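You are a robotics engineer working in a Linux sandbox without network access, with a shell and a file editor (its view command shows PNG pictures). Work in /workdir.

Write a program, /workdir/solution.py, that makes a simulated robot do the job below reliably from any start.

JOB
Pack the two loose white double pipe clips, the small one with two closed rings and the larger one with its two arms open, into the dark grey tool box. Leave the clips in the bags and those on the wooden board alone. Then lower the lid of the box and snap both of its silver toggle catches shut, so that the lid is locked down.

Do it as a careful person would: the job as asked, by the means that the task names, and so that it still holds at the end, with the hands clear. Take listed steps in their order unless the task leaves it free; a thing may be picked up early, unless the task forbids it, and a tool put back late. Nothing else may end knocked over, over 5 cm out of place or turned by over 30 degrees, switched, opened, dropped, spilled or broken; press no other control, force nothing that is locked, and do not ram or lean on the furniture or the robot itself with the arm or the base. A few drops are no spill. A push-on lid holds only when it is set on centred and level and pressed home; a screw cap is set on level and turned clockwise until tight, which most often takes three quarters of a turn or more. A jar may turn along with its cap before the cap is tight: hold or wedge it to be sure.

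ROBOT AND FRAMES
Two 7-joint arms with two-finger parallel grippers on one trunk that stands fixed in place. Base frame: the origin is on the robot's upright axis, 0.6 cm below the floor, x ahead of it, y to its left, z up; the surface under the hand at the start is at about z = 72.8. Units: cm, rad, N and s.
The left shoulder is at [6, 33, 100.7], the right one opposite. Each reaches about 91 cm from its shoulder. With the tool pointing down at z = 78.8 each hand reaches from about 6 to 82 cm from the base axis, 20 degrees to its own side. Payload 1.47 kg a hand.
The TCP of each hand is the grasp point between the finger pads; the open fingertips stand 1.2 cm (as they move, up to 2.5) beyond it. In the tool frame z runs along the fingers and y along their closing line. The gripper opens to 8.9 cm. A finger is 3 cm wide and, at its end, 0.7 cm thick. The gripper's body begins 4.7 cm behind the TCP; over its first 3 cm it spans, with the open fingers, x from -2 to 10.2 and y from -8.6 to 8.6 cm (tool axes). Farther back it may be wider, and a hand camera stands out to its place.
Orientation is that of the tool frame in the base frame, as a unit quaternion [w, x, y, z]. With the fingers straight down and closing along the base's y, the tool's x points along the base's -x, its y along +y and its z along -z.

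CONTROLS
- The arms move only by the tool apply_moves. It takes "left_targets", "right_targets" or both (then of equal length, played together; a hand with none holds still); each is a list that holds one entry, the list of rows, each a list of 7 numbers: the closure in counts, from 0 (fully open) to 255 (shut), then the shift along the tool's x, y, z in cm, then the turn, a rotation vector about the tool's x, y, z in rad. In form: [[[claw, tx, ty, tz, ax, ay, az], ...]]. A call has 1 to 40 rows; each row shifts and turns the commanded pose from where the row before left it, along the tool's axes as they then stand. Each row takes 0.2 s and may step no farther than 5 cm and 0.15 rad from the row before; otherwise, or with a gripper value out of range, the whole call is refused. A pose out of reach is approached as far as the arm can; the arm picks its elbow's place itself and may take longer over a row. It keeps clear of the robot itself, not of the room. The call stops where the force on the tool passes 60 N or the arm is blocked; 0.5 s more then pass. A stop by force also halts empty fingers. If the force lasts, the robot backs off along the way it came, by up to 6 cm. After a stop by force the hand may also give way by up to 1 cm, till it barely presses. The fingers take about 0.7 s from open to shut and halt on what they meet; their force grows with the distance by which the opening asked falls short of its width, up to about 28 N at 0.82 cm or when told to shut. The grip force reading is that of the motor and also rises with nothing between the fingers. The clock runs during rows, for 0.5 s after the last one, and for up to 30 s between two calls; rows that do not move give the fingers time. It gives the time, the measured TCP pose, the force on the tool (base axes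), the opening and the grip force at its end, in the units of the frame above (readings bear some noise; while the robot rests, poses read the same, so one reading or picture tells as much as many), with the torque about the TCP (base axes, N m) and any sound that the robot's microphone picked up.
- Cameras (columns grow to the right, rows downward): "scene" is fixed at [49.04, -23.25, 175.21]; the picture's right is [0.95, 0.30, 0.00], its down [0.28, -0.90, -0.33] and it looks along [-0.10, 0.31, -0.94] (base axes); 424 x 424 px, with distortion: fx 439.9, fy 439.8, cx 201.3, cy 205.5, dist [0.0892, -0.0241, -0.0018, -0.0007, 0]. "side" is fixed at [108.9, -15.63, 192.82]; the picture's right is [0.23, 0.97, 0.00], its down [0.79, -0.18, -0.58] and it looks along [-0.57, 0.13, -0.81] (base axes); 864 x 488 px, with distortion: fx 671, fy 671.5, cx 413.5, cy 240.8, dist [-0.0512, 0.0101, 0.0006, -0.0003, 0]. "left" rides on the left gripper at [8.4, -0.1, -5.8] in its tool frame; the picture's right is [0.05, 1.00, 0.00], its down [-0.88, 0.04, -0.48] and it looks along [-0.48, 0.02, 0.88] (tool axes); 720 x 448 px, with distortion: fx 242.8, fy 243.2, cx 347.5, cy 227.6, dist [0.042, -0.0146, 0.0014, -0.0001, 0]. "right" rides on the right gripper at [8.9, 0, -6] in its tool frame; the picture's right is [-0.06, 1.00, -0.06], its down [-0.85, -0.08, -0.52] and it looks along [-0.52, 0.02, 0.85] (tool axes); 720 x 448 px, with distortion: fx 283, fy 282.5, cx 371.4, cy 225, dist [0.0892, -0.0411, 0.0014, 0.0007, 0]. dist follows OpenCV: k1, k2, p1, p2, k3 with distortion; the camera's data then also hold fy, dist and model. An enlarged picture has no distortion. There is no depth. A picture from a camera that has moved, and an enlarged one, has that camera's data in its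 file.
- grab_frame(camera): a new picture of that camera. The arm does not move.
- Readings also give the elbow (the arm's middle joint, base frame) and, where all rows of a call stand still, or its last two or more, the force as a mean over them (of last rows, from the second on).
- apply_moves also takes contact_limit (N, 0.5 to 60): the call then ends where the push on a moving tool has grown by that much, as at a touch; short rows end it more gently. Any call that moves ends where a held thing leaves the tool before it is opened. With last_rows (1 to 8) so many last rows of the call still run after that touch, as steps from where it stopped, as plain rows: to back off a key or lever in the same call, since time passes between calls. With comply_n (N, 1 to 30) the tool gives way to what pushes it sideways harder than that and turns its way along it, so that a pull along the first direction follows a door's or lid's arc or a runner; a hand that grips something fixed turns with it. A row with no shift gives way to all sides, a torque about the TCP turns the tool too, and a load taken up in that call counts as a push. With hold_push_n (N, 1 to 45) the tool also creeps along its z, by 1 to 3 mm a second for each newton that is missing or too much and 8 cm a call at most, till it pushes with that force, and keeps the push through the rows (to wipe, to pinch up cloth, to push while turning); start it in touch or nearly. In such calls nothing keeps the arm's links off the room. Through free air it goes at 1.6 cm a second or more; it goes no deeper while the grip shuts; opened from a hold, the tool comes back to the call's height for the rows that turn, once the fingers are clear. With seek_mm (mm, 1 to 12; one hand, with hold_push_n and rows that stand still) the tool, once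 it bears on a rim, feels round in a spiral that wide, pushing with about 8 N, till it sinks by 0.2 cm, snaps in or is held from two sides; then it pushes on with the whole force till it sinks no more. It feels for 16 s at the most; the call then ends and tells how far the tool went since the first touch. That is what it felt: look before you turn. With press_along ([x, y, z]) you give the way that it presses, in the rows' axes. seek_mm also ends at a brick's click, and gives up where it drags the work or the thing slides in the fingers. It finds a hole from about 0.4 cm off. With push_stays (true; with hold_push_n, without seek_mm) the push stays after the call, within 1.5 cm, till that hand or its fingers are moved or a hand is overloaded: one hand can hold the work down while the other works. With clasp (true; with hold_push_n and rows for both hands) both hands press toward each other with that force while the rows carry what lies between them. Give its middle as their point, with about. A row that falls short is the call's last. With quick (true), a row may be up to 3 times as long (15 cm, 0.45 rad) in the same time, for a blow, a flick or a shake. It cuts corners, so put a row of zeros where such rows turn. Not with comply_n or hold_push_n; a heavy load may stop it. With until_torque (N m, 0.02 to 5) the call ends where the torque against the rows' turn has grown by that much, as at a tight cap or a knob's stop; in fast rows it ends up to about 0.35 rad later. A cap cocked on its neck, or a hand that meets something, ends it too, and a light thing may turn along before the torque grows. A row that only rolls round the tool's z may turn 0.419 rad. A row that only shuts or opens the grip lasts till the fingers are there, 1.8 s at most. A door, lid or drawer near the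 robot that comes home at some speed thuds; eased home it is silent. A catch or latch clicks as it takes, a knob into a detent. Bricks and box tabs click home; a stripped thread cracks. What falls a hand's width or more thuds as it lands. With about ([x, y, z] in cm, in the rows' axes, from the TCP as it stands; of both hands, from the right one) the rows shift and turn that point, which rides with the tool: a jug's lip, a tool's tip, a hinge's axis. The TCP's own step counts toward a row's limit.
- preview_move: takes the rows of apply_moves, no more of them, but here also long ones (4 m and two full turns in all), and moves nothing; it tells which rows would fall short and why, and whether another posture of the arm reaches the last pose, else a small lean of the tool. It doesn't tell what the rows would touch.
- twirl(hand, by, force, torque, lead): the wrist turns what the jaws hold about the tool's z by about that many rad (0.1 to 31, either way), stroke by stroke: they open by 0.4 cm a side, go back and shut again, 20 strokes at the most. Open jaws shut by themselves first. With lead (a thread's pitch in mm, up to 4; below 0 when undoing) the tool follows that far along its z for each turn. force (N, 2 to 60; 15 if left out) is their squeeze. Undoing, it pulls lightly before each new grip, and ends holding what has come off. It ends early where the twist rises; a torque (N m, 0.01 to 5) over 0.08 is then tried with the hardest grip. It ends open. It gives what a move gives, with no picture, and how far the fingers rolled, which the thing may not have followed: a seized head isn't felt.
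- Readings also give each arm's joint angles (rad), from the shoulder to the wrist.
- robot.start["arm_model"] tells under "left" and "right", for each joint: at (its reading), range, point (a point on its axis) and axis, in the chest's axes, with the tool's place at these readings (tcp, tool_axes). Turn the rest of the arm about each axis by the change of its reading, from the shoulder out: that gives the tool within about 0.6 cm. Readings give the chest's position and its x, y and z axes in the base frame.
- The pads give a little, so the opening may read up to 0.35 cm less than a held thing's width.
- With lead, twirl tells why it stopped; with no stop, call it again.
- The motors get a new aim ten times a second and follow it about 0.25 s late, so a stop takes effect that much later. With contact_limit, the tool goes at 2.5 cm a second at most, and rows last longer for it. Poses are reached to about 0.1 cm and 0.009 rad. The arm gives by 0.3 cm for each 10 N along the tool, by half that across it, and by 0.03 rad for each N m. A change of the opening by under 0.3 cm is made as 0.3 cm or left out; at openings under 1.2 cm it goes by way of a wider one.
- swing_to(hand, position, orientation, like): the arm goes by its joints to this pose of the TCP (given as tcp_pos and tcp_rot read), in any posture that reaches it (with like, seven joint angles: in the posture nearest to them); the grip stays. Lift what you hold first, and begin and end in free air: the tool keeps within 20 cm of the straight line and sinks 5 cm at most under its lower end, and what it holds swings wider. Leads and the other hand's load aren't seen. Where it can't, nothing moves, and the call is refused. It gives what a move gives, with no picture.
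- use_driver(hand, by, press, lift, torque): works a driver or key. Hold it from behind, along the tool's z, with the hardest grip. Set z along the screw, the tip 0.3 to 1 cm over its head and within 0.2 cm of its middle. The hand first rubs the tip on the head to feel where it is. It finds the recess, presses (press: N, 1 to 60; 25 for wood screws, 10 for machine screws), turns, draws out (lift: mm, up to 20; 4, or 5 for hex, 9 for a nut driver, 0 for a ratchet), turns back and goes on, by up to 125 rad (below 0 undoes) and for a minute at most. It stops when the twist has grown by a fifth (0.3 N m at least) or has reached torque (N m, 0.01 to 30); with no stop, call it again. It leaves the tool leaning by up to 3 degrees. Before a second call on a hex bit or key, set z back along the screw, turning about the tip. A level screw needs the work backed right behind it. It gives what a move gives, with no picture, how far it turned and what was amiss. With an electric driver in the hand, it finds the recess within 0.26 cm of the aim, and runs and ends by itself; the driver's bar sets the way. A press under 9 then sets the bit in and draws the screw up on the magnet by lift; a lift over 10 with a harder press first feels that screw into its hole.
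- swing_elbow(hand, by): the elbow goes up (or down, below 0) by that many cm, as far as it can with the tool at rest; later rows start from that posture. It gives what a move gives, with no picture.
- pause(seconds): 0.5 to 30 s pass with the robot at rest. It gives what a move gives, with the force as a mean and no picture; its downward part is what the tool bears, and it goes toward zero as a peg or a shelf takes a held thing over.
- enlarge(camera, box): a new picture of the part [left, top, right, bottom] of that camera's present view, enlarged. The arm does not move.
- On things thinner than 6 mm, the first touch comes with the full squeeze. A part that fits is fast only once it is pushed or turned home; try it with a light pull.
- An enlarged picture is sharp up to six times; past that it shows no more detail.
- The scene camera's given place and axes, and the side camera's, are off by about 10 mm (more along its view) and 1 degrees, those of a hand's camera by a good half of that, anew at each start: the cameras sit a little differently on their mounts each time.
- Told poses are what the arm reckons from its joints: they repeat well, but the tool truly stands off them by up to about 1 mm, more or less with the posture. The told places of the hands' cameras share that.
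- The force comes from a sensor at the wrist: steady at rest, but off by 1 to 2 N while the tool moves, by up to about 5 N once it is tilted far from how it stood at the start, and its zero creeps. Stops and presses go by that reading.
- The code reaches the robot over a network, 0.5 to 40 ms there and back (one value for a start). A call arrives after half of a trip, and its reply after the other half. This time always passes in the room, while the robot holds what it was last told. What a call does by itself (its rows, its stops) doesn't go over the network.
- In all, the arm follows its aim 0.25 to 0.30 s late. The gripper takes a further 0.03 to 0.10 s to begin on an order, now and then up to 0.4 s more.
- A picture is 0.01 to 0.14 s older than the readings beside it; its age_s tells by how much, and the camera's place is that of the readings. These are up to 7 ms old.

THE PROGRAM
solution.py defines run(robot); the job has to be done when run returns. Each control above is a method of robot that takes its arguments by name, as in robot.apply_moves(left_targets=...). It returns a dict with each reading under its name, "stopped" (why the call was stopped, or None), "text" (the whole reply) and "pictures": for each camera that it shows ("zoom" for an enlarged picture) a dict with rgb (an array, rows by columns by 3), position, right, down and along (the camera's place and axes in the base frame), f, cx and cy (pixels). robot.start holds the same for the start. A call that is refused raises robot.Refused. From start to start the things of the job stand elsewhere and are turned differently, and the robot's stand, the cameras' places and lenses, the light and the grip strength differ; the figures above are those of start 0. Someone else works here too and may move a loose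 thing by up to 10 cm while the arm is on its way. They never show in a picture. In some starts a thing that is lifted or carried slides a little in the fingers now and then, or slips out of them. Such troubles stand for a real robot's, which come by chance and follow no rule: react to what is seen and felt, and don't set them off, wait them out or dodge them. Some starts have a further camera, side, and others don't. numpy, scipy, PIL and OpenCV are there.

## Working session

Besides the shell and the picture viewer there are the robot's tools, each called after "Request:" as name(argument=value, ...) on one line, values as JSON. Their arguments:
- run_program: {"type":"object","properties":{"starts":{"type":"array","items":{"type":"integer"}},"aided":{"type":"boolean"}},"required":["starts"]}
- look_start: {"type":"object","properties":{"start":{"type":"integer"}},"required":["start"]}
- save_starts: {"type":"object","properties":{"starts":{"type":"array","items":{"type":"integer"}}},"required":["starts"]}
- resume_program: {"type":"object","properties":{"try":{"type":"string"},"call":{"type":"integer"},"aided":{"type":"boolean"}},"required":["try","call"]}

Start 0 reads:
time: 0.0
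left_tcp_pos: [38.32, 25.93, 119.93]
left_tcp_rot: [0.0, 0.0, 1.0, 0.0]
left_force: [0.0, 0.0, 0.0]
left_moment: [0.0, 0.0, 0.0]
left_opening: 8.89
left_finger_force: 0.1
left_joint angles: [1.429, -0.635, -0.698, 1.723, -0.415, 1.906, -2.45]
left_elbow: [7.31, 47.51, 126.71]
right_tcp_pos: [37.75, -10.42, 123.9]
right_tcp_rot: [0.0, 0.001, 1.0, 0.0]
right_force: [0.0, 0.0, 0.0]
right_moment: [0.0, 0.0, 0.0]
right_opening: 8.89
right_finger_force: 0.1
right_joint angles: [0.625, -0.134, -0.005, 1.384, -0.002, 1.892, -2.522]
right_elbow: [7.09, -32.31, 130.41]
chest position: [0.01, -0.01, 100.72]
chest axes: [[1.0, 0.0, 0.0], [0.0, 1.0, 0.0], [0.0, 0.0, 1.0]]
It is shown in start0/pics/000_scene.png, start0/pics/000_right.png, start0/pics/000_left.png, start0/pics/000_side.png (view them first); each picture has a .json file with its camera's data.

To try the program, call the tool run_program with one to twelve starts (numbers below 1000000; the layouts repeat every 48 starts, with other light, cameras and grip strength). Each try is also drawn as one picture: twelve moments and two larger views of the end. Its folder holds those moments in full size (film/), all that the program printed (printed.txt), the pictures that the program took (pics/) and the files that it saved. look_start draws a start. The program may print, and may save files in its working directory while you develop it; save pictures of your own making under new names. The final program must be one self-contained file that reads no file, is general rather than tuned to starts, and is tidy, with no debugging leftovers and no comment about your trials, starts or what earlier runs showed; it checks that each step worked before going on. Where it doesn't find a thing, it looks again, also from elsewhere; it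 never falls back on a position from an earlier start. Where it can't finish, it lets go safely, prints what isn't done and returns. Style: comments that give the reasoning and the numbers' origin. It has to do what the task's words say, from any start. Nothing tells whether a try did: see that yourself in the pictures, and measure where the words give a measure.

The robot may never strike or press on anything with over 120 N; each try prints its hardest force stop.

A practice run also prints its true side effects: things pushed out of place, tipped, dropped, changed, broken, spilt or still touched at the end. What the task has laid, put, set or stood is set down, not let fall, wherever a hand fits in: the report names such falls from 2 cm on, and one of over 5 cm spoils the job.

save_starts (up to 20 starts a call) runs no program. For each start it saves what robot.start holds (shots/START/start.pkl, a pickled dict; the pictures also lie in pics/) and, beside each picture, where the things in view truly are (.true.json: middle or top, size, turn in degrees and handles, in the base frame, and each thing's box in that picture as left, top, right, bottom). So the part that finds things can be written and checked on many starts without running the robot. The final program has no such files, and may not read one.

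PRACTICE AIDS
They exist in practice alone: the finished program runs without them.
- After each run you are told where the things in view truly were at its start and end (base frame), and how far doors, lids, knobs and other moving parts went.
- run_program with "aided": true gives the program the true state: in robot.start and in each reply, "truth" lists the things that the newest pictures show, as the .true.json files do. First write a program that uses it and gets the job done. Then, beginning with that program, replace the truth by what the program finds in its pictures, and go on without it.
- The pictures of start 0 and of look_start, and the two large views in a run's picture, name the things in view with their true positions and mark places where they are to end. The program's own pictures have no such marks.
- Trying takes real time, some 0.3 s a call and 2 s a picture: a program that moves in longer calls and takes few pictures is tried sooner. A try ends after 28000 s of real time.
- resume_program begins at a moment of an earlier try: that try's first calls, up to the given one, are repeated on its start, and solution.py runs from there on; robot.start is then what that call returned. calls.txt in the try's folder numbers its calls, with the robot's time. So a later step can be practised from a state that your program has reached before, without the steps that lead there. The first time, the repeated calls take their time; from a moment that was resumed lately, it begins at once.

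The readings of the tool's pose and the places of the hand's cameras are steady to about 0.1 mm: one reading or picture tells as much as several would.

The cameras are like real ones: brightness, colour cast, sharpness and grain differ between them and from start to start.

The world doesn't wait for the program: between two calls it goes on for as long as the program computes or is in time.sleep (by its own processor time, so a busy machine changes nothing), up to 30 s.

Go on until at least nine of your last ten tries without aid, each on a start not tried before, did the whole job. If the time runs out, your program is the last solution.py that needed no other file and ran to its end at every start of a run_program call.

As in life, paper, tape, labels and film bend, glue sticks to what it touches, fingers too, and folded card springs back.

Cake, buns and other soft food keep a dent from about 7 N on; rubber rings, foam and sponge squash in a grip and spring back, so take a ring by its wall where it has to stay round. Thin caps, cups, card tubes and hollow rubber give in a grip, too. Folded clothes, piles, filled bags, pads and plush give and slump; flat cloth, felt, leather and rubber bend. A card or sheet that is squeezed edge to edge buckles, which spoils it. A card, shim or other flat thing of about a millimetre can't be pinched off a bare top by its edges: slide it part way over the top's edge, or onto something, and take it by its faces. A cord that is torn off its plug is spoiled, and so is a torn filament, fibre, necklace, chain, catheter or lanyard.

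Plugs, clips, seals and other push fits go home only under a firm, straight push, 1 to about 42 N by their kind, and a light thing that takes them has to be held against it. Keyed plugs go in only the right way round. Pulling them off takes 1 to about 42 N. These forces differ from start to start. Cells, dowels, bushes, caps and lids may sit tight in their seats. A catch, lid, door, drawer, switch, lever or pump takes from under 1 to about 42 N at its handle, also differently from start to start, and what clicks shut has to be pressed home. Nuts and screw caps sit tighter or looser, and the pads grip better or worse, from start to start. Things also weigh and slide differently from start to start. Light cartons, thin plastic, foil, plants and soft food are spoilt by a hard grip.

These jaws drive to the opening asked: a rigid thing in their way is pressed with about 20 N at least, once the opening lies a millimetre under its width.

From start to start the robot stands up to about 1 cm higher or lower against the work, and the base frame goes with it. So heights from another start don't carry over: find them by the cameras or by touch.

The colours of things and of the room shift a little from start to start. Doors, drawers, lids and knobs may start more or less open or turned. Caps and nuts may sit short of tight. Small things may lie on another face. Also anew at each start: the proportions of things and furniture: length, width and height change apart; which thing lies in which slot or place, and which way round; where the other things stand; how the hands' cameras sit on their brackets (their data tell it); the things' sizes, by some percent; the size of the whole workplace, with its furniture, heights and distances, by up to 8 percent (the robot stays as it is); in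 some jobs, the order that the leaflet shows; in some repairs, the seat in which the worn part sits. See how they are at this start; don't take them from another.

```bash
cd /workdir; ls -laR . | head -50; cat start0/pics/*.json; nproc; python3 -c "import cv2, scipy, numpy; print(cv2.__version__, scipy.__version__, numpy.__version__)"; pip list 2>/dev/null
```

```text
.:
total 16
drwxr-xr-x  4 agent agent 4096 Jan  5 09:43 .
drwxr-xr-x 22 root  root  4096 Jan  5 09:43 ..
drwxr-xr-x  2 agent agent 4096 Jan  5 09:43 pics
drwxr-xr-x  3 agent agent 4096 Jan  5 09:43 start0

./pics:
total 8
drwxr-xr-x 2 agent agent 4096 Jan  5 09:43 .
drwxr-xr-x 4 agent agent 4096 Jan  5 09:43 ..

./start0:
total 12
drwxr-xr-x 3 agent agent 4096 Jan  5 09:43 .
drwxr-xr-x 4 agent agent 4096 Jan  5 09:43 ..
drwxr-xr-x 2 agent agent 4096 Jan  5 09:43 pics

./start0/pics:
total 1840
drwxr-xr-x 2 agent agent   4096 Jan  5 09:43 .
drwxr-xr-x 3 agent agent   4096 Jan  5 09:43 ..
-rw-r--r-- 1 agent agent    270 Jan  1  1970 000_left.json
-rw-r--r-- 1 agent agent 470455 Jan  1  1970 000_left.png
-rw-r--r-- 1 agent agent    275 Jan  1  1970 000_right.json
-rw-r--r-- 1 agent agent 438504 Jan  1  1970 000_right.png
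-rw-r--r-- 1 agent agent    274 Jan  1  1970 000_scene.json
-rw-r--r-- 1 agent agent 291051 Jan  1  1970 000_scene.png
-rw-r--r-- 1 agent agent    274 Jan  1  1970 000_side.json
-rw-r--r-- 1 agent agent 648504 Jan  1  1970 000_side.png
{"position": [30.02, 25.8, 125.75], "right": [-0.0525, 0.9986, 0.0003], "down": [0.878, 0.046, 0.4765], "along": [0.4758, 0.0253, -0.8791], "f": 242.8, "cx": 347.5, "cy": 227.6, "fy": 243.2, "dist": [0.042, -0.0146, 0.0014, -0.0001, 0], "model": "radial", "age_s": 0.04}{"position": [28.73, -10.48, 129.92], "right": [0.0592, 0.9965, 0.0595], "down": [0.8505, -0.0816, 0.5196], "along": [0.5226, 0.0199, -0.8524], "f": 283.0, "cx": 371.4, "cy": 225.0, "fy": 282.5, "dist": [0.0892, -0.0411, 0.0014, 0.0007, 0], "model": "radial", "age_s": 0.028}{"position": [49.04, -23.25, 175.21], "right": [0.9536, 0.3012, 0.0], "down": [0.2845, -0.9005, -0.329], "along": [-0.0991, 0.3137, -0.9443], "f": 439.9, "cx": 201.3, "cy": 205.5, "fy": 439.8, "dist": [0.0892, -0.0241, -0.0018, -0.0007, 0], "model": "radial", "age_s": 0.05}{"position": [108.9, -15.63, 192.82], "right": [0.2271, 0.9739, 0.0], "down": [0.792, -0.1847, -0.5819], "along": [-0.5667, 0.1322, -0.8132], "f": 671.0, "cx": 413.5, "cy": 240.8, "fy": 671.5, "dist": [-0.0512, 0.0101, 0.0006, -0.0003, 0], "model": "radial", "age_s": 0.041}2
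4.12.0 1.16.1 2.3.5
```

View /workdir/start0/pics/000_scene.png

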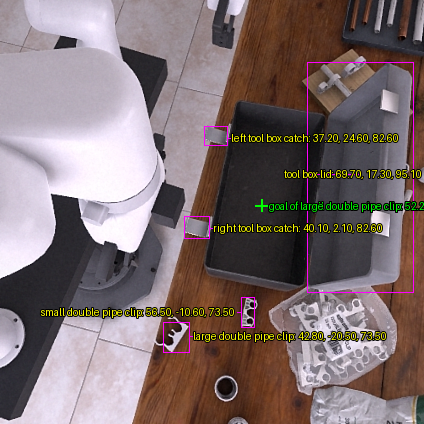

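View /workdir/start0/pics/000_side.png

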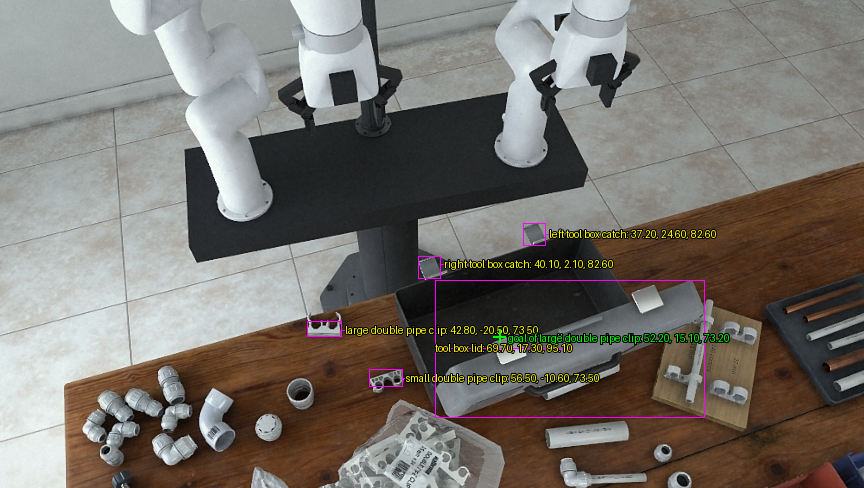

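View /workdir/start0/pics/000_left.png

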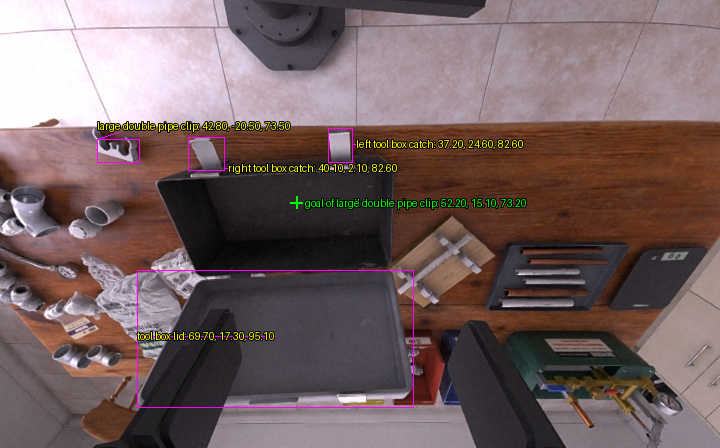

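View /workdir/start0/pics/000_right.png

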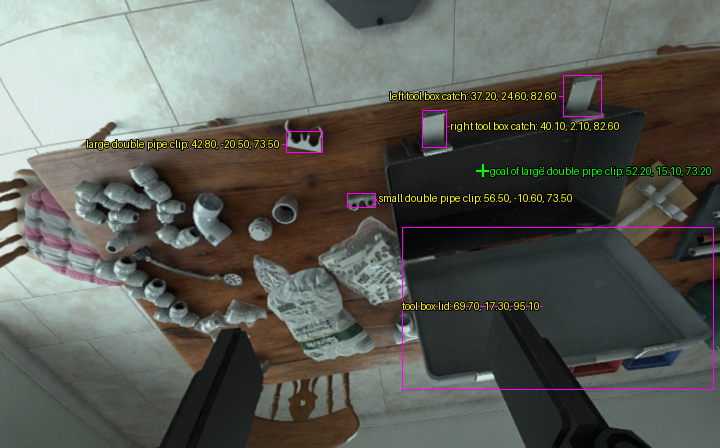

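Request:
save_starts(starts=[0,1,2,3,4,5,6,7,8,9,10,11,12,13,14,15,16,17,18,19])

```text
shots/0: start.pkl, pics/000_scene.true.json, pics/000_right.true.json, pics/000_left.true.json, pics/000_side.true.json
shots/1: start.pkl, pics/000_scene.true.json, pics/000_right.true.json, pics/000_left.true.json, pics/000_side.true.json
shots/2: start.pkl, pics/000_scene.true.json, pics/000_right.true.json, pics/000_left.true.json, pics/000_side.true.json
shots/3: start.pkl, pics/000_scene.true.json, pics/000_right.true.json, pics/000_left.true.json, pics/000_side.true.json
shots/4: start.pkl, pics/000_scene.true.json, pics/000_right.true.json, pics/000_left.true.json, pics/000_side.true.json
shots/5: start.pkl, pics/000_scene.true.json, pics/000_right.true.json, pics/000_left.true.json, pics/000_side.true.json
shots/6: start.pkl, pics/000_scene.true.json, pics/000_right.true.json, pics/000_left.true.json, pics/000_side.true.json
shots/7: start.pkl, pics/000_scene.true.json, pics/000_right.true.json, pics/000_left.true.json, pics/000_side.true.json
shots/8: start.pkl, pics/000_scene.true.json, pics/000_right.true.json, pics/000_left.true.json, pics/000_side.true.json
shots/9: start.pkl, pics/000_scene.true.json, pics/000_right.true.json, pics/000_left.true.json, pics/000_side.true.json
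shots/10: start.pkl, pics/000_scene.true.json, pics/000_right.true.json, pics/000_left.true.json, pics/000_side.true.json
shots/11: start.pkl, pics/000_scene.true.json, pics/000_right.true.json, pics/000_left.true.json, pics/000_side.true.json
shots/12: start.pkl, pics/000_scene.true.json, pics/000_right.true.json, pics/000_left.true.json, pics/000_side.true.json
shots/13: start.pkl, pics/000_scene.true.json, pics/000_right.true.json, pics/000_left.true.json, pics/000_side.true.json
shots/14: start.pkl, pics/000_scene.true.json, pics/000_right.true.json, pics/000_left.true.json, pics/000_side.true.json
shots/15: start.pkl, pics/000_scene.true.json, pics/000_right.true.json, pics/000_left.true.json, pics/000_side.true.json
shots/16: start.pkl, pics/000_scene.true.json, pics/000_right.true.json, pics/000_left.true.json, pics/000_side.true.json
shots/17: start.pkl, pics/000_scene.true.json, pics/000_right.true.json, pics/000_left.true.json, pics/000_side.true.json
shots/18: start.pkl, pics/000_scene.true.json, pics/000_right.true.json, pics/000_left.true.json, pics/000_side.true.json
shots/19: start.pkl, pics/000_scene.true.json, pics/000_right.true.json, pics/000_left.true.json, pics/000_side.true.json
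```

```bash
cd /workdir; ls -R shots | head -40; cat shots/0/pics/*true.json; free -g; python3 --version; python3 -m pip list 2>/dev/null; which gcc g++ cc
```

```text
shots:
0
1
10
11
12
13
14
15
16
17
18
19
2
3
4
5
6
7
8
9

shots/0:
pics
start.pkl

shots/0/pics:
000_left.json
000_left.png
000_left.true.json
000_right.json
000_right.png
000_right.true.json
000_scene.json
000_scene.png
000_scene.true.json
000_side.json
000_side.png
000_side.true.json

{"time_s": 0.0, "things": [{"name": "small double pipe clip", "centre": [56.5, -10.6, 73.5], "size": [6.1, 2.0, 1.4], "yaw": -84.0, "tilt": 0, "foot_top_z": [72.8, 74.2]}, {"name": "tool box", "top": [52.2, 15.1, 73.2], "size": [38.0, 18.5], "yaw": -83.0}, {"name": "large double pipe clip", "centre": [42.8, -20.5, 73.5], "size": [6.5, 2.6, 1.5], "yaw": 75.0, "tilt": 0, "foot_top_z": [72.8, 74.2], "box": [97, 139, 139, 162]}, {"name": "tool box lid", "centre": [69.7, 17.3, 95.1], "handles": [[69.0, 17.2, 106.1]], "moves": "turns", "axis": [-0.13, 0.99, 0.0], "pivot": [62.9, 16.4, 85.3], "now": 105.0, "shut_open": [0.0, 105.0], "box": [137, 270, 413, 407]}, {"name": "left tool box catch", "centre": [37.2, 24.6, 82.6], "handles": [[34.8, 24.3, 82.3]], "moves": "turns", "axis": [0.13, -0.99, 0.0], "pivot": [40.0, 25.0, 82.7], "now": 80.0, "shut_open": [0.0, 80.0], "box": [328, 128, 352, 162]}, {"name": "right tool box catch", "centre": [40.1, 2.1, 82.6], "handles": [[37.7, 1.7, 82.3]], "moves": "turns", "axis": [0.13, -0.99, 0.0], "pivot": [42.9, 2.4, 82.7], "now": 80.0, "shut_open": [0.0, 80.0], "box": [188, 137, 224, 170]}]}{"time_s": 0.0, "things": [{"name": "small double pipe clip", "centre": [56.5, -10.6, 73.5], "size": [6.1, 2.0, 1.4], "yaw": -84.0, "tilt": 0, "foot_top_z": [72.8, 74.2], "box": [347, 193, 375, 207]}, {"name":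 "tool box", "top": [52.2, 15.1, 73.2], "size": [38.0, 18.5], "yaw": -83.0}, {"name": "large double pipe clip", "centre": [42.8, -20.5, 73.5], "size": [6.5, 2.6, 1.5], "yaw": 75.0, "tilt": 0, "foot_top_z": [72.8, 74.2], "box": [286, 131, 322, 152]}, {"name": "tool box lid", "centre": [69.7, 17.3, 95.1], "handles": [[69.0, 17.2, 106.1]], "moves": "turns", "axis": [-0.13, 0.99, 0.0], "pivot": [62.9, 16.4, 85.3], "now": 105.0, "shut_open": [0.0, 105.0], "box": [402, 227, 713, 389]}, {"name": "left tool box catch", "centre": [37.2, 24.6, 82.6], "handles": [[34.8, 24.3, 82.3]], "moves": "turns", "axis": [0.13, -0.99, 0.0], "pivot": [40.0, 25.0, 82.7], "now": 80.0, "shut_open": [0.0, 80.0], "box": [563, 75, 601, 116]}, {"name": "right tool box catch", "centre": [40.1, 2.1, 82.6], "handles": [[37.7, 1.7, 82.3]], "moves": "turns", "axis": [0.13, -0.99, 0.0], "pivot": [42.9, 2.4, 82.7], "now": 80.0, "shut_open": [0.0, 80.0], "box": [422, 110, 446, 147]}]}{"time_s": 0.0, "things": [{"name": "small double pipe clip", "centre": [56.5, -10.6, 73.5], "size": [6.1, 2.0, 1.4], "yaw": -84.0, "tilt": 0, "foot_top_z": [72.8, 74.2], "box": [241, 297, 254, 327]}, {"name": "tool box", "top": [52.2, 15.1, 73.2], "size": [38.0, 18.5], "yaw": -83.0}, {"name": "large double pipe clip", "centre": [42.8, -20.5, 73.5], "size": [6.5, 2.6, 1.5], "yaw": 75.0, "tilt": 0, "foot_top_z": [72.8, 74.2], "box": [163, 322, 189, 352]}, {"name": "tool box lid", "centre": [69.7, 17.3, 95.1], "handles": [[69.0, 17.2, 106.1]], "moves": "turns", "axis": [-0.13, 0.99, 0.0], "pivot": [62.9, 16.4, 85.3], "now": 105.0, "shut_open": [0.0, 105.0], "box": [307, 62, 413, 292]}, {"name": "left tool box catch", "centre": [37.2, 24.6, 82.6], "handles": [[34.8, 24.3, 82.3]], "moves": "turns", "axis": [0.13, -0.99, 0.0], "pivot":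 [40.0, 25.0, 82.7], "now": 80.0, "shut_open": [0.0, 80.0], "box": [204, 126, 227, 145]}, {"name": "right tool box catch", "centre": [40.1, 2.1, 82.6], "handles": [[37.7, 1.7, 82.3]], "moves": "turns", "axis": [0.13, -0.99, 0.0], "pivot": [42.9, 2.4, 82.7], "now": 80.0, "shut_open": [0.0, 80.0], "box": [184, 216, 209, 238]}]}{"time_s": 0.0, "things": [{"name": "small double pipe clip", "centre": [56.5, -10.6, 73.5], "size": [6.1, 2.0, 1.4], "yaw": -84.0, "tilt": 0, "foot_top_z": [72.8, 74.2], "box": [369, 369, 402, 386]}, {"name": "tool box", "top": [52.2, 15.1, 73.2], "size": [38.0, 18.5], "yaw": -83.0}, {"name": "large double pipe clip", "centre": [42.8, -20.5, 73.5], "size": [6.5, 2.6, 1.5], "yaw": 75.0, "tilt": 0, "foot_top_z": [72.8, 74.2], "box": [307, 321, 341, 336]}, {"name": "tool box lid", "centre": [69.7, 17.3, 95.1], "handles": [[69.0, 17.2, 106.1]], "moves": "turns", "axis": [-0.13, 0.99, 0.0], "pivot": [62.9, 16.4, 85.3], "now": 105.0, "shut_open": [0.0, 105.0], "box": [435, 280, 704, 417]}, {"name": "left tool box catch", "centre": [37.2, 24.6, 82.6], "handles": [[34.8, 24.3, 82.3]], "moves": "turns", "axis": [0.13, -0.99, 0.0], "pivot": [40.0, 25.0, 82.7], "now": 80.0, "shut_open": [0.0, 80.0], "box": [523, 223, 545, 245]}, {"name": "right tool box catch", "centre": [40.1, 2.1, 82.6], "handles": [[37.7, 1.7, 82.3]], "moves": "turns", "axis": [0.13, -0.99, 0.0], "pivot": [42.9, 2.4, 82.7], "now": 80.0, "shut_open": [0.0, 80.0], "box": [418, 256, 440, 278]}]}               total        used        free      shared  buff/cache   available
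Mem:               3           0           3           0           0           3
Swap:              0           0           0
Python 3.13.15which: no gcc in (/usr/local/sbin:/usr/local/bin:/usr/sbin:/usr/bin:/sbin:/bin)
which: no g++ in (/usr/local/sbin:/usr/local/bin:/usr/sbin:/usr/bin:/sbin:/bin)
which: no cc in (/usr/local/sbin:/usr/local/bin:/usr/sbin:/usr/bin:/sbin:/bin)
```

Request:
save_starts(starts=[20,21,22,23,24,25,26,27,28,29,30,31,32,33,34,35])

```text
shots/20: start.pkl, pics/000_scene.true.json, pics/000_right.true.json, pics/000_left.true.json, pics/000_side.true.json
shots/21: start.pkl, pics/000_scene.true.json, pics/000_right.true.json, pics/000_left.true.json, pics/000_side.true.json
shots/22: start.pkl, pics/000_scene.true.json, pics/000_right.true.json, pics/000_left.true.json, pics/000_side.true.json
shots/23: start.pkl, pics/000_scene.true.json, pics/000_right.true.json, pics/000_left.true.json, pics/000_side.true.json
shots/24: start.pkl, pics/000_scene.true.json, pics/000_right.true.json, pics/000_left.true.json, pics/000_side.true.json
shots/25: start.pkl, pics/000_scene.true.json, pics/000_right.true.json, pics/000_left.true.json, pics/000_side.true.json
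shots/26: start.pkl, pics/000_scene.true.json, pics/000_right.true.json, pics/000_left.true.json, pics/000_side.true.json
shots/27: start.pkl, pics/000_scene.true.json, pics/000_right.true.json, pics/000_left.true.json, pics/000_side.true.json
shots/28: start.pkl, pics/000_scene.true.json, pics/000_right.true.json, pics/000_left.true.json, pics/000_side.true.json
shots/29: start.pkl, pics/000_scene.true.json, pics/000_right.true.json, pics/000_left.true.json, pics/000_side.true.json
shots/30: start.pkl, pics/000_scene.true.json, pics/000_right.true.json, pics/000_left.true.json, pics/000_side.true.json
shots/31: start.pkl, pics/000_scene.true.json, pics/000_right.true.json, pics/000_left.true.json, pics/000_side.true.json
shots/32: start.pkl, pics/000_scene.true.json, pics/000_right.true.json, pics/000_left.true.json, pics/000_side.true.json
shots/33: start.pkl, pics/000_scene.true.json, pics/000_right.true.json, pics/000_left.true.json, pics/000_side.true.json
shots/34: start.pkl, pics/000_scene.true.json, pics/000_right.true.json, pics/000_left.true.json, pics/000_side.true.json
shots/35: start.pkl, pics/000_scene.true.json, pics/000_right.true.json, pics/000_left.true.json, pics/000_side.true.json
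```

```bash
cd /workdir; cat > dev/mont.py <<'E'
import sys,cv2,numpy as np
def mont(files,cols,out,scale=1.0,labels=None):
    ims=[cv2.imread(f) if isinstance(f,str) else f for f in files]
    ims=[cv2.resize(i,None,fx=scale,fy=scale,interpolation=cv2.INTER_AREA if scale<1 else cv2.INTER_CUBIC) for i in ims]
    h=max(i.shape[0] for i in ims);w=max(i.shape[1] for i in ims)
    rows=(len(ims)+cols-1)//cols
    M=np.zeros((rows*h,cols*w,3),np.uint8)
    for k,i in enumerate(ims):
        if i.ndim==2: i=cv2.cvtColor(i,cv2.COLOR_GRAY2BGR)
        i=np.ascontiguousarray(i)
        if labels: cv2.putText(i,str(labels[k]),(4,16),0,0.55,(0,255,255),1,cv2.LINE_AA)
        M[k//cols*h:k//cols*h+i.shape[0],k%cols*w:k%cols*w+i.shape[1]]=i
    cv2.imwrite(out,M)
if __name__=='__main__':
    mont(sys.argv[4:],int(sys.argv[2]),sys.argv[1],float(sys.argv[3]),[f.split('/')[-3]+'/'+f.split('/')[-1][:-4] for f in sys.argv[4:]])
E
python3 dev/mont.py /tmp/a.png 4 1 shots/{1,3,7,34,27,35,4,17,19,10,26,25}/pics/000_scene.png;  python3 dev/mont.py /tmp/b.png 2 1 shots/{7,34,27}/pics/000_{right,left}.png
```

```text
(no output)
```

View /tmp/a.png

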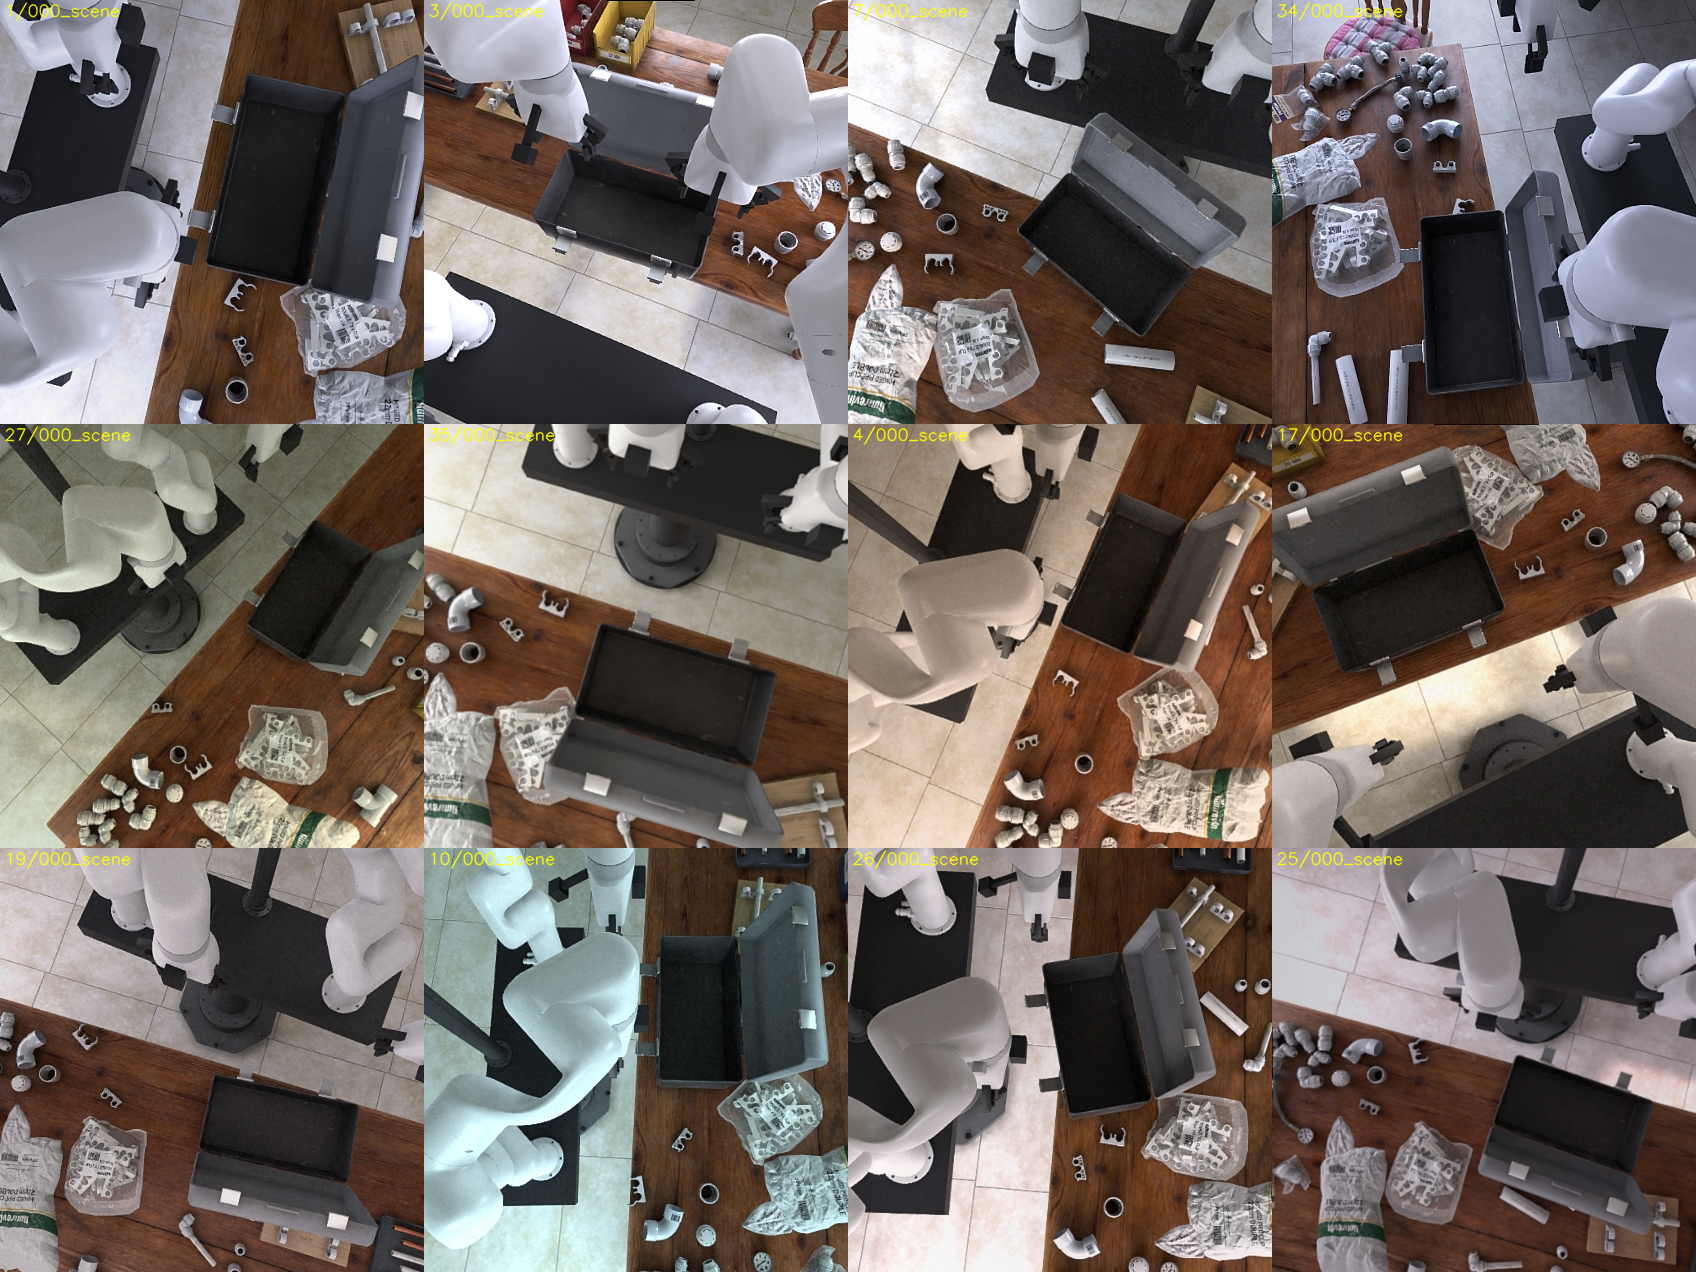

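View /tmp/b.png

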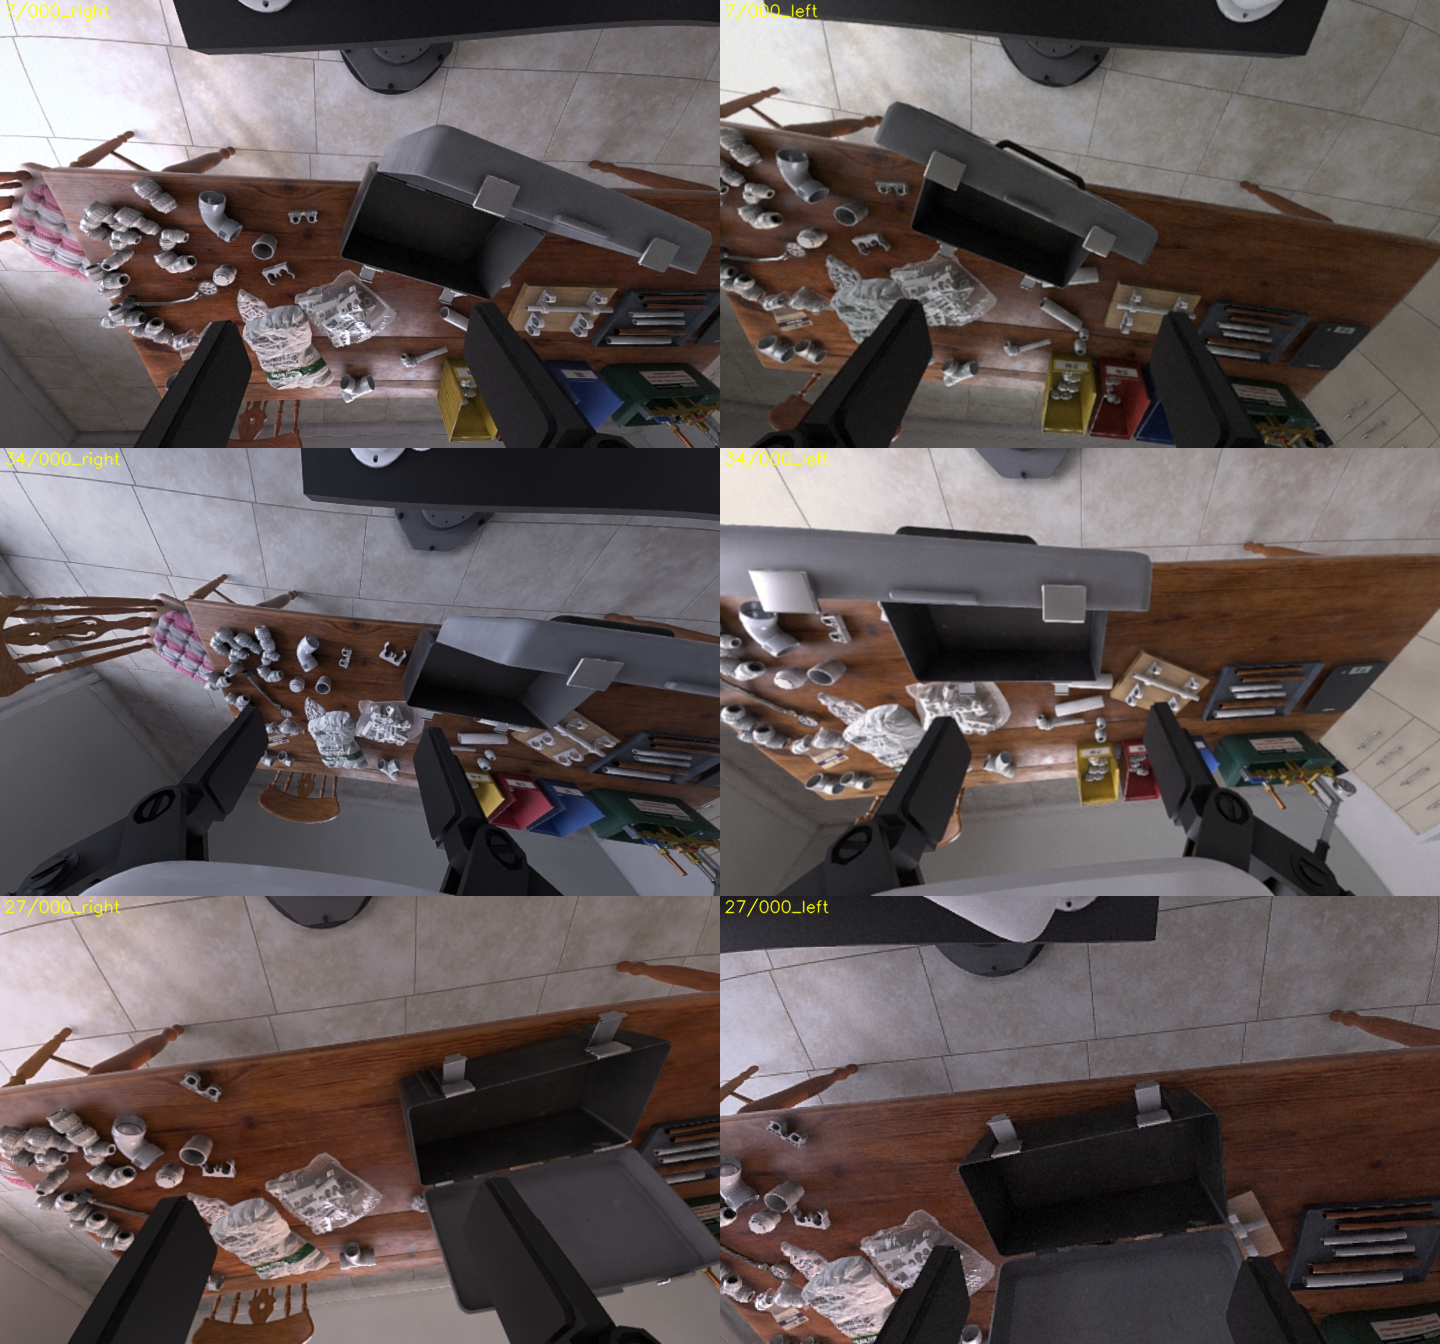

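```bash
cd /workdir; python3 - <<'E'
import pickle,numpy as np
from scipy.spatial.transform import Rotation as Rot
np.set_printoptions(precision=2,suppress=True,linewidth=200)
for s in range(36):
    d=pickle.load(open(f'shots/{s}/start.pkl','rb'))
    o=[]
    for h in ('left','right'):
        c=d['pictures'][h]; q=d[h+'_tcp_rot']; R=Rot.from_quat([*q[1:],q[0]]).as_matrix()
        o+=[R.T@(c['position']-d[h+'_tcp_pos']),R.T@c['along'],c['f'],c['rgb'].shape[:2]]
    print(s,*o,d['pictures']['scene']['position'],d['pictures']['scene']['f'],d['pictures']['side']['position'],d['chest position'][2])
E
cat > dev/lib0.py <<'E'
import numpy as np, pickle, cv2
from scipy.spatial.transform import Rotation as Rot
np.set_printoptions(precision=2,suppress=True,linewidth=200)
UP=np.array([0,0,1.])
def unit(v):
    v=np.asarray(v,float); return v/np.linalg.norm(v)
def frame(z,x):
    z=unit(z); x=unit(np.asarray(x,float)-np.dot(x,z)*z); return np.column_stack([x,np.cross(z,x),z])
class Arm:
    def __init__(s,robot,name):
        s.robot=robot; s.name=name; s.claw=0; s.take(robot.start)
    def take(s,r):
        s.r=r; n=s.name
        s.p=np.array(r[n+'_tcp_pos'],float); q=r[n+'_tcp_rot']; s.R=Rot.from_quat([*q[1:],q[0]]).as_matrix()
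        s.f=np.array(r[n+'_force']); s.open=r[n+'_opening']; s.q=np.array(r[n+'_joint angles'])
        return r
    def rows(s,way,step=4.,turn=.14):
        rows=[];p,R=s.p,s.R
        for p1,R1 in way:
            p1=np.asarray(p1,float); rv=Rot.from_matrix(R.T@R1).as_rotvec()
            n=max(1,int(np.ceil(max(np.linalg.norm(p1-p)/step,np.linalg.norm(rv)/turn))))
            for k in range(n):
                Rk=R@Rot.from_rotvec(rv*k/n).as_matrix()
                rows.append([s.claw,*map(float,Rk.T@(p1-p)/n),*map(float,rv/n)])
            p,R=p1,R1
        return rows
    def play(s,rows,**kw):
        for i in range(0,len(rows),40):
            r=s.take(s.robot.apply_moves(**{s.name+'_targets':[rows[i:i+40]]},**kw))
            if r['stopped']: break
        return r
    def go(s,*way,step=4.,turn=.14,**kw):
        r=s.play(s.rows(way,step,turn),**kw)
        print(s.name,'t',r['time'],'at',s.p,'err',s.p-way[-1][0],round(Rot.from_matrix(s.R.T@way[-1][1]).magnitude(),3),'F',s.f,'open',s.open,'q',s.q,r['stopped'],r.get('sound'))
        return r
    def grip(s,c):
        s.claw=c; return s.play([[c,0,0,0,0,0,0]])
def things(r):
    return {t['name']:t for t in r['truth']}
E
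cat dev/lib0.py > solution.py; cat >> solution.py <<'E'
def run(robot):
    print(robot.start['truth'])
    T=things(robot.start)
    L=Arm(robot,'left');R=Arm(robot,'right')
    c=np.array(T['right tool box catch']['pivot']); a=unit(T['tool box lid']['axis']); b=np.cross(a,UP)
    r=R.go(([48,-20,92],frame([0,0,-1],[-1,0,0])))
    print(r['text'],list(r),list(r['pictures']))
    r=robot.grab_frame(camera='right'); print(r['text'],list(r))
    r=robot.enlarge(camera='right',box=[260,60,500,300]); print(r['text'],{k:(v if k!='rgb' else v.shape) for k,v in r['pictures']['zoom'].items()})
    R.go((c-b*8-a*8+UP*14,frame([0,0,-1],-a-b)))
    robot.grab_frame(camera='right')
    robot.enlarge(camera='right',box=[260,100,500,340])
    R.go((c-b*3-a*12+UP*4,frame(-UP+a*.7,-a)))
    robot.grab_frame(camera='right')
    robot.enlarge(camera='right',box=[260,100,500,340])
    h=np.array(T['tool box lid']['handles'][0])
    L.go((h-b*14+UP*8,frame(-UP+b*.3,-b)))
    robot.grab_frame(camera='left')
    robot.enlarge(camera='left',box=[160,50,560,350])
    robot.enlarge(camera='side',box=[380,200,720,440])
    robot.enlarge(camera='scene',box=[170,50,424,304])
E
```

```text
0 [ 8.3  -0.13 -5.82] [-0.48  0.03  0.88] 242.8 (448, 720) [ 9.02 -0.08 -6.02] [-0.52  0.02  0.85] 283.0 (448, 720) [ 49.04 -23.25 175.21] 439.9 [108.9  -15.63 192.82] 100.72
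1 [ 8.36 -0.61 -5.86] [-0.47 -0.02  0.88] 230.3 (448, 720) [ 9.28 -0.52 -6.02] [-0.5   0.01  0.87] 242.4 (448, 720) [ 47.61  -5.08 191.7 ] 449.0 [ 70.55 -66.75 149.49] 100.69
2 [ 9.08  0.06 -6.2 ] [-0.56  0.04  0.83] 212.2 (448, 720) [ 9.44  0.52 -6.1 ] [-0.5  -0.06  0.87] 245.8 (448, 720) [ 56.44   5.15 187.39] 351.9 [ 26.58 -66.28 158.86] 100.7
3 [ 8.27 -0.31 -5.95] [-0.48 -0.07  0.88] 240.2 (448, 720) [ 8.75  0.42 -5.9 ] [-0.45 -0.05  0.89] 227.3 (448, 720) [  3.7  -14.48 179.47] 385.8 [  44.95 -140.27  187.08] 100.7
4 [ 8.98  0.3  -6.35] [-0.47  0.    0.88] 236.7 (448, 720) [ 8.97  0.04 -6.09] [-0.49 -0.03  0.87] 226.6 (448, 720) [ 37.02 -16.45 194.55] 372.0 [ 36.35  48.61 176.35] 100.69
5 [ 8.61 -0.61 -5.96] [-0.55 -0.    0.83] 259.0 (448, 720) [ 8.41 -0.44 -5.78] [-0.59  0.03  0.81] 246.9 (448, 720) [ 10.71 -25.77 213.03] 543.4 [ 48.25  64.02 158.25] 100.72
6 [ 9.01  0.46 -6.13] [-0.48 -0.02  0.88] 193.1 (448, 720) [ 8.95  0.43 -6.02] [-0.51  0.03  0.86] 215.8 (448, 720) [ 63.8   -1.05 176.93] 486.3 [ 21.43 -54.06 146.02] 100.71
7 [ 8.68  0.3  -6.26] [-0.46  0.04  0.89] 257.4 (448, 720) [ 8.7  -0.47 -5.84] [-0.46  0.01  0.89] 240.0 (448, 720) [ 67.99 -10.73 182.22] 455.4 [104.87 -76.36 185.81] 100.7
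8 [ 8.89 -0.58 -6.27] [-0.55 -0.03  0.84] 217.0 (448, 720) [ 8.71  0.07 -6.35] [-0.58 -0.02  0.82] 192.5 (448, 720) [ 61.18 -22.58 184.98] 394.3 [ 22.52 -59.6  149.78] 100.69
9 [ 9.12 -0.11 -5.88] [-0.55  0.02  0.83] 204.4 (448, 720) [ 9.37  0.08 -5.92] [-0.45 -0.02  0.89] 224.0 (448, 720) [ 55.82 -13.63 180.43] 441.0 [ 33.93  57.45 139.93] 100.7
10 [ 9.23 -0.   -6.2 ] [-0.56 -0.01  0.83] 213.4 (448, 720) [ 8.7  -0.59 -5.81] [-0.54 -0.    0.84] 213.2 (448, 720) [ 32.75 -31.06 189.01] 368.0 [ 47.78  53.95 167.62] 100.71
11 [ 9.26 -0.46 -6.3 ] [-0.46  0.03  0.89] 237.4 (448, 720) [ 8.98 -0.03 -6.31] [-0.49 -0.01  0.87] 252.0 (448, 720) [ 52.17  -6.3  187.08] 382.7 [ 55.06  67.68 156.28] 100.72
12 [ 9.34 -0.11 -6.21] [-0.56 -0.03  0.83] 228.1 (448, 720) [ 9.03 -0.7  -6.27] [-0.46 -0.05  0.88] 216.0 (448, 720) [ 52.35 -14.57 190.81] 371.7 [ 34.25  74.8  148.07] 100.71
13 [ 9.49  0.19 -6.35] [-0.46  0.03  0.89] 287.9 (448, 720) [ 9.3   0.46 -5.73] [-0.46 -0.02  0.89] 206.1 (448, 720) [ 28.75  11.62 185.45] 500.0 [  29.47 -141.1   182.75] 100.7
14 [ 8.51 -0.14 -6.02] [-0.56  0.03  0.83] 277.9 (448, 720) [ 8.71  0.36 -5.9 ] [-0.52  0.03  0.85] 225.3 (448, 720) [ 53.98 -31.74 214.94] 589.5 [ 26.48 -94.82 172.08] 100.69
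15 [ 8.69  0.48 -5.71] [-0.47 -0.07  0.88] 271.6 (448, 720) [ 9.23 -0.37 -6.07] [-0.48  0.07  0.88] 202.6 (448, 720) [ 31.   -23.58 180.81] 445.2 [  18.67 -103.1   169.42] 100.7
16 [ 8.65 -0.33 -6.15] [-0.56  0.07  0.83] 240.8 (448, 720) [ 9.01 -0.59 -6.12] [-0.57 -0.02  0.82] 237.5 (448, 720) [ 53.87  -3.   174.03] 424.3 [ 20.7   64.42 140.74] 100.7
17 [ 8.44 -0.46 -5.72] [-0.47  0.02  0.88] 208.4 (448, 720) [ 9.34 -0.37 -6.12] [-0.46  0.06  0.89] 235.1 (448, 720) [ 37.49  -5.52 186.26] 462.0 [ 61.48  56.3  156.11] 100.71
18 [ 8.56 -0.43 -5.81] [-0.52  0.06  0.85] 227.7 (448, 720) [ 9.19  0.45 -6.12] [-0.52  0.04  0.85] 225.4 (448, 720) [ 47.56   7.23 175.23] 509.6 [ 33.36 -53.85 158.95] 100.71
19 [ 8.37  0.45 -6.01] [-0.53 -0.01  0.85] 242.5 (448, 720) [ 8.96  0.58 -6.15] [-0.51 -0.02  0.86] 200.4 (448, 720) [ 54.03   9.55 184.58] 396.4 [ 47.31 -57.13 162.  ] 100.71
20 [ 8.54 -0.35 -5.77] [-0.48  0.01  0.88] 189.2 (448, 720) [ 8.74 -0.55 -6.08] [-0.5  -0.07  0.87] 275.6 (448, 720) [ 46.11 -10.51 177.32] 442.6 [ 38.7   65.38 143.01] 100.7
21 [ 8.56 -0.54 -6.22] [-0.52 -0.03  0.86] 240.1 (448, 720) [ 8.89 -0.64 -5.93] [-0.51 -0.01  0.86] 224.8 (448, 720) [ 45.16 -13.39 195.61] 361.9 [  75.75 -101.69  174.53] 100.69
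22 [ 9.06  0.23 -5.76] [-0.47  0.05  0.88] 223.4 (448, 720) [ 9.21 -0.13 -6.19] [-0.46  0.06  0.88] 219.8 (448, 720) [ 46.74 -19.14 186.41] 391.6 [ 53.36 -93.23 179.59] 100.7
23 [ 8.72 -0.61 -6.16] [-0.5  -0.05  0.86] 247.0 (448, 720) [ 9.26 -0.32 -5.77] [-0.48  0.06  0.87] 200.0 (448, 720) [ 37.33  -6.88 189.31] 321.4 [ 24.33 -74.68 146.14] 100.71
24 [ 8.66  0.09 -5.92] [-0.51 -0.    0.86] 225.9 (448, 720) [ 8.64 -0.62 -5.83] [-0.44  0.03  0.9 ] 268.0 (448, 720) [ 40.37  21.39 182.96] 518.6 [ 42.99 -79.19 141.96] 100.7
25 [ 8.48  0.02 -5.93] [-0.44  0.02  0.9 ] 212.7 (448, 720) [ 9.3  -0.41 -5.8 ] [-0.57 -0.    0.82] 276.8 (448, 720) [ 54.36  -5.81 193.4 ] 399.6 [ 59.82  73.54 201.39] 100.72
26 [ 8.54 -0.6  -6.05] [-0.47  0.07  0.88] 233.6 (448, 720) [ 9.17 -0.17 -5.77] [-0.58 -0.03  0.81] 255.6 (448, 720) [ 41.96 -43.26 214.42] 560.9 [  9.29 -94.92 176.98] 100.7
27 [ 8.78 -0.44 -5.98] [-0.44 -0.05  0.9 ] 321.8 (448, 720) [ 9.2  0.  -5.9] [-0.57  0.04  0.82] 265.8 (448, 720) [ 58.34  -4.14 197.35] 350.1 [ 44.64 -75.34 147.66] 100.71
28 [ 8.91 -0.52 -5.97] [-0.48 -0.03  0.88] 232.3 (448, 720) [ 9.19 -0.31 -6.33] [-0.57 -0.02  0.82] 270.4 (448, 720) [ 57.39 -29.3  189.97] 351.6 [ 48.92 -89.99 194.32] 100.7
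29 [ 8.13  0.12 -5.75] [-0.55  0.02  0.84] 223.5 (448, 720) [ 9.4  -0.25 -6.25] [-0.45  0.    0.9 ] 256.9 (448, 720) [ 40.1  -23.94 192.98] 375.3 [  68.62 -104.24  166.41] 100.68
30 [ 8.98  0.55 -6.27] [-0.47  0.05  0.88] 233.4 (448, 720) [ 8.84 -0.05 -6.13] [-0.51 -0.    0.86] 289.8 (448, 720) [ 56.62 -15.81 190.09] 383.3 [ 61.57 -70.86 152.93] 100.69
31 [ 9.11 -0.52 -5.94] [-0.45  0.02  0.89] 242.3 (448, 720) [ 9.12 -0.52 -6.2 ] [-0.56 -0.06  0.83] 244.7 (448, 720) [ 55.51  -3.24 179.97] 439.6 [ 37.86 -62.52 161.58] 100.7
32 [ 9.08 -0.6  -6.14] [-0.51 -0.03  0.86] 205.9 (448, 720) [ 8.89  0.57 -6.09] [-0.57 -0.    0.82] 216.0 (448, 720) [ 40.93 -27.19 177.89] 469.2 [ 52.82  53.76 162.42] 100.69
33 [ 9.41 -0.59 -6.28] [-0.52 -0.01  0.85] 218.9 (448, 720) [ 8.53 -0.39 -6.  ] [-0.52 -0.02  0.85] 223.1 (448, 720) [ 60.88 -16.1  172.72] 428.9 [ 24.24 -79.59 171.99] 100.7
34 [ 9.17  0.53 -6.19] [-0.58  0.06  0.81] 231.0 (448, 720) [ 8.95  0.17 -5.92] [-0.56 -0.02  0.83] 182.0 (448, 720) [ 50.86  18.89 171.58] 401.4 [ 72.64 -69.85 140.68] 100.7
35 [ 8.88  0.42 -5.73] [-0.59  0.01  0.81] 254.2 (448, 720) [ 9.25  0.01 -6.2 ] [-0.58 -0.04  0.81] 221.1 (448, 720) [ 61.38  -1.09 188.51] 406.9 [ 47.72 104.73 160.47] 100.7
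```

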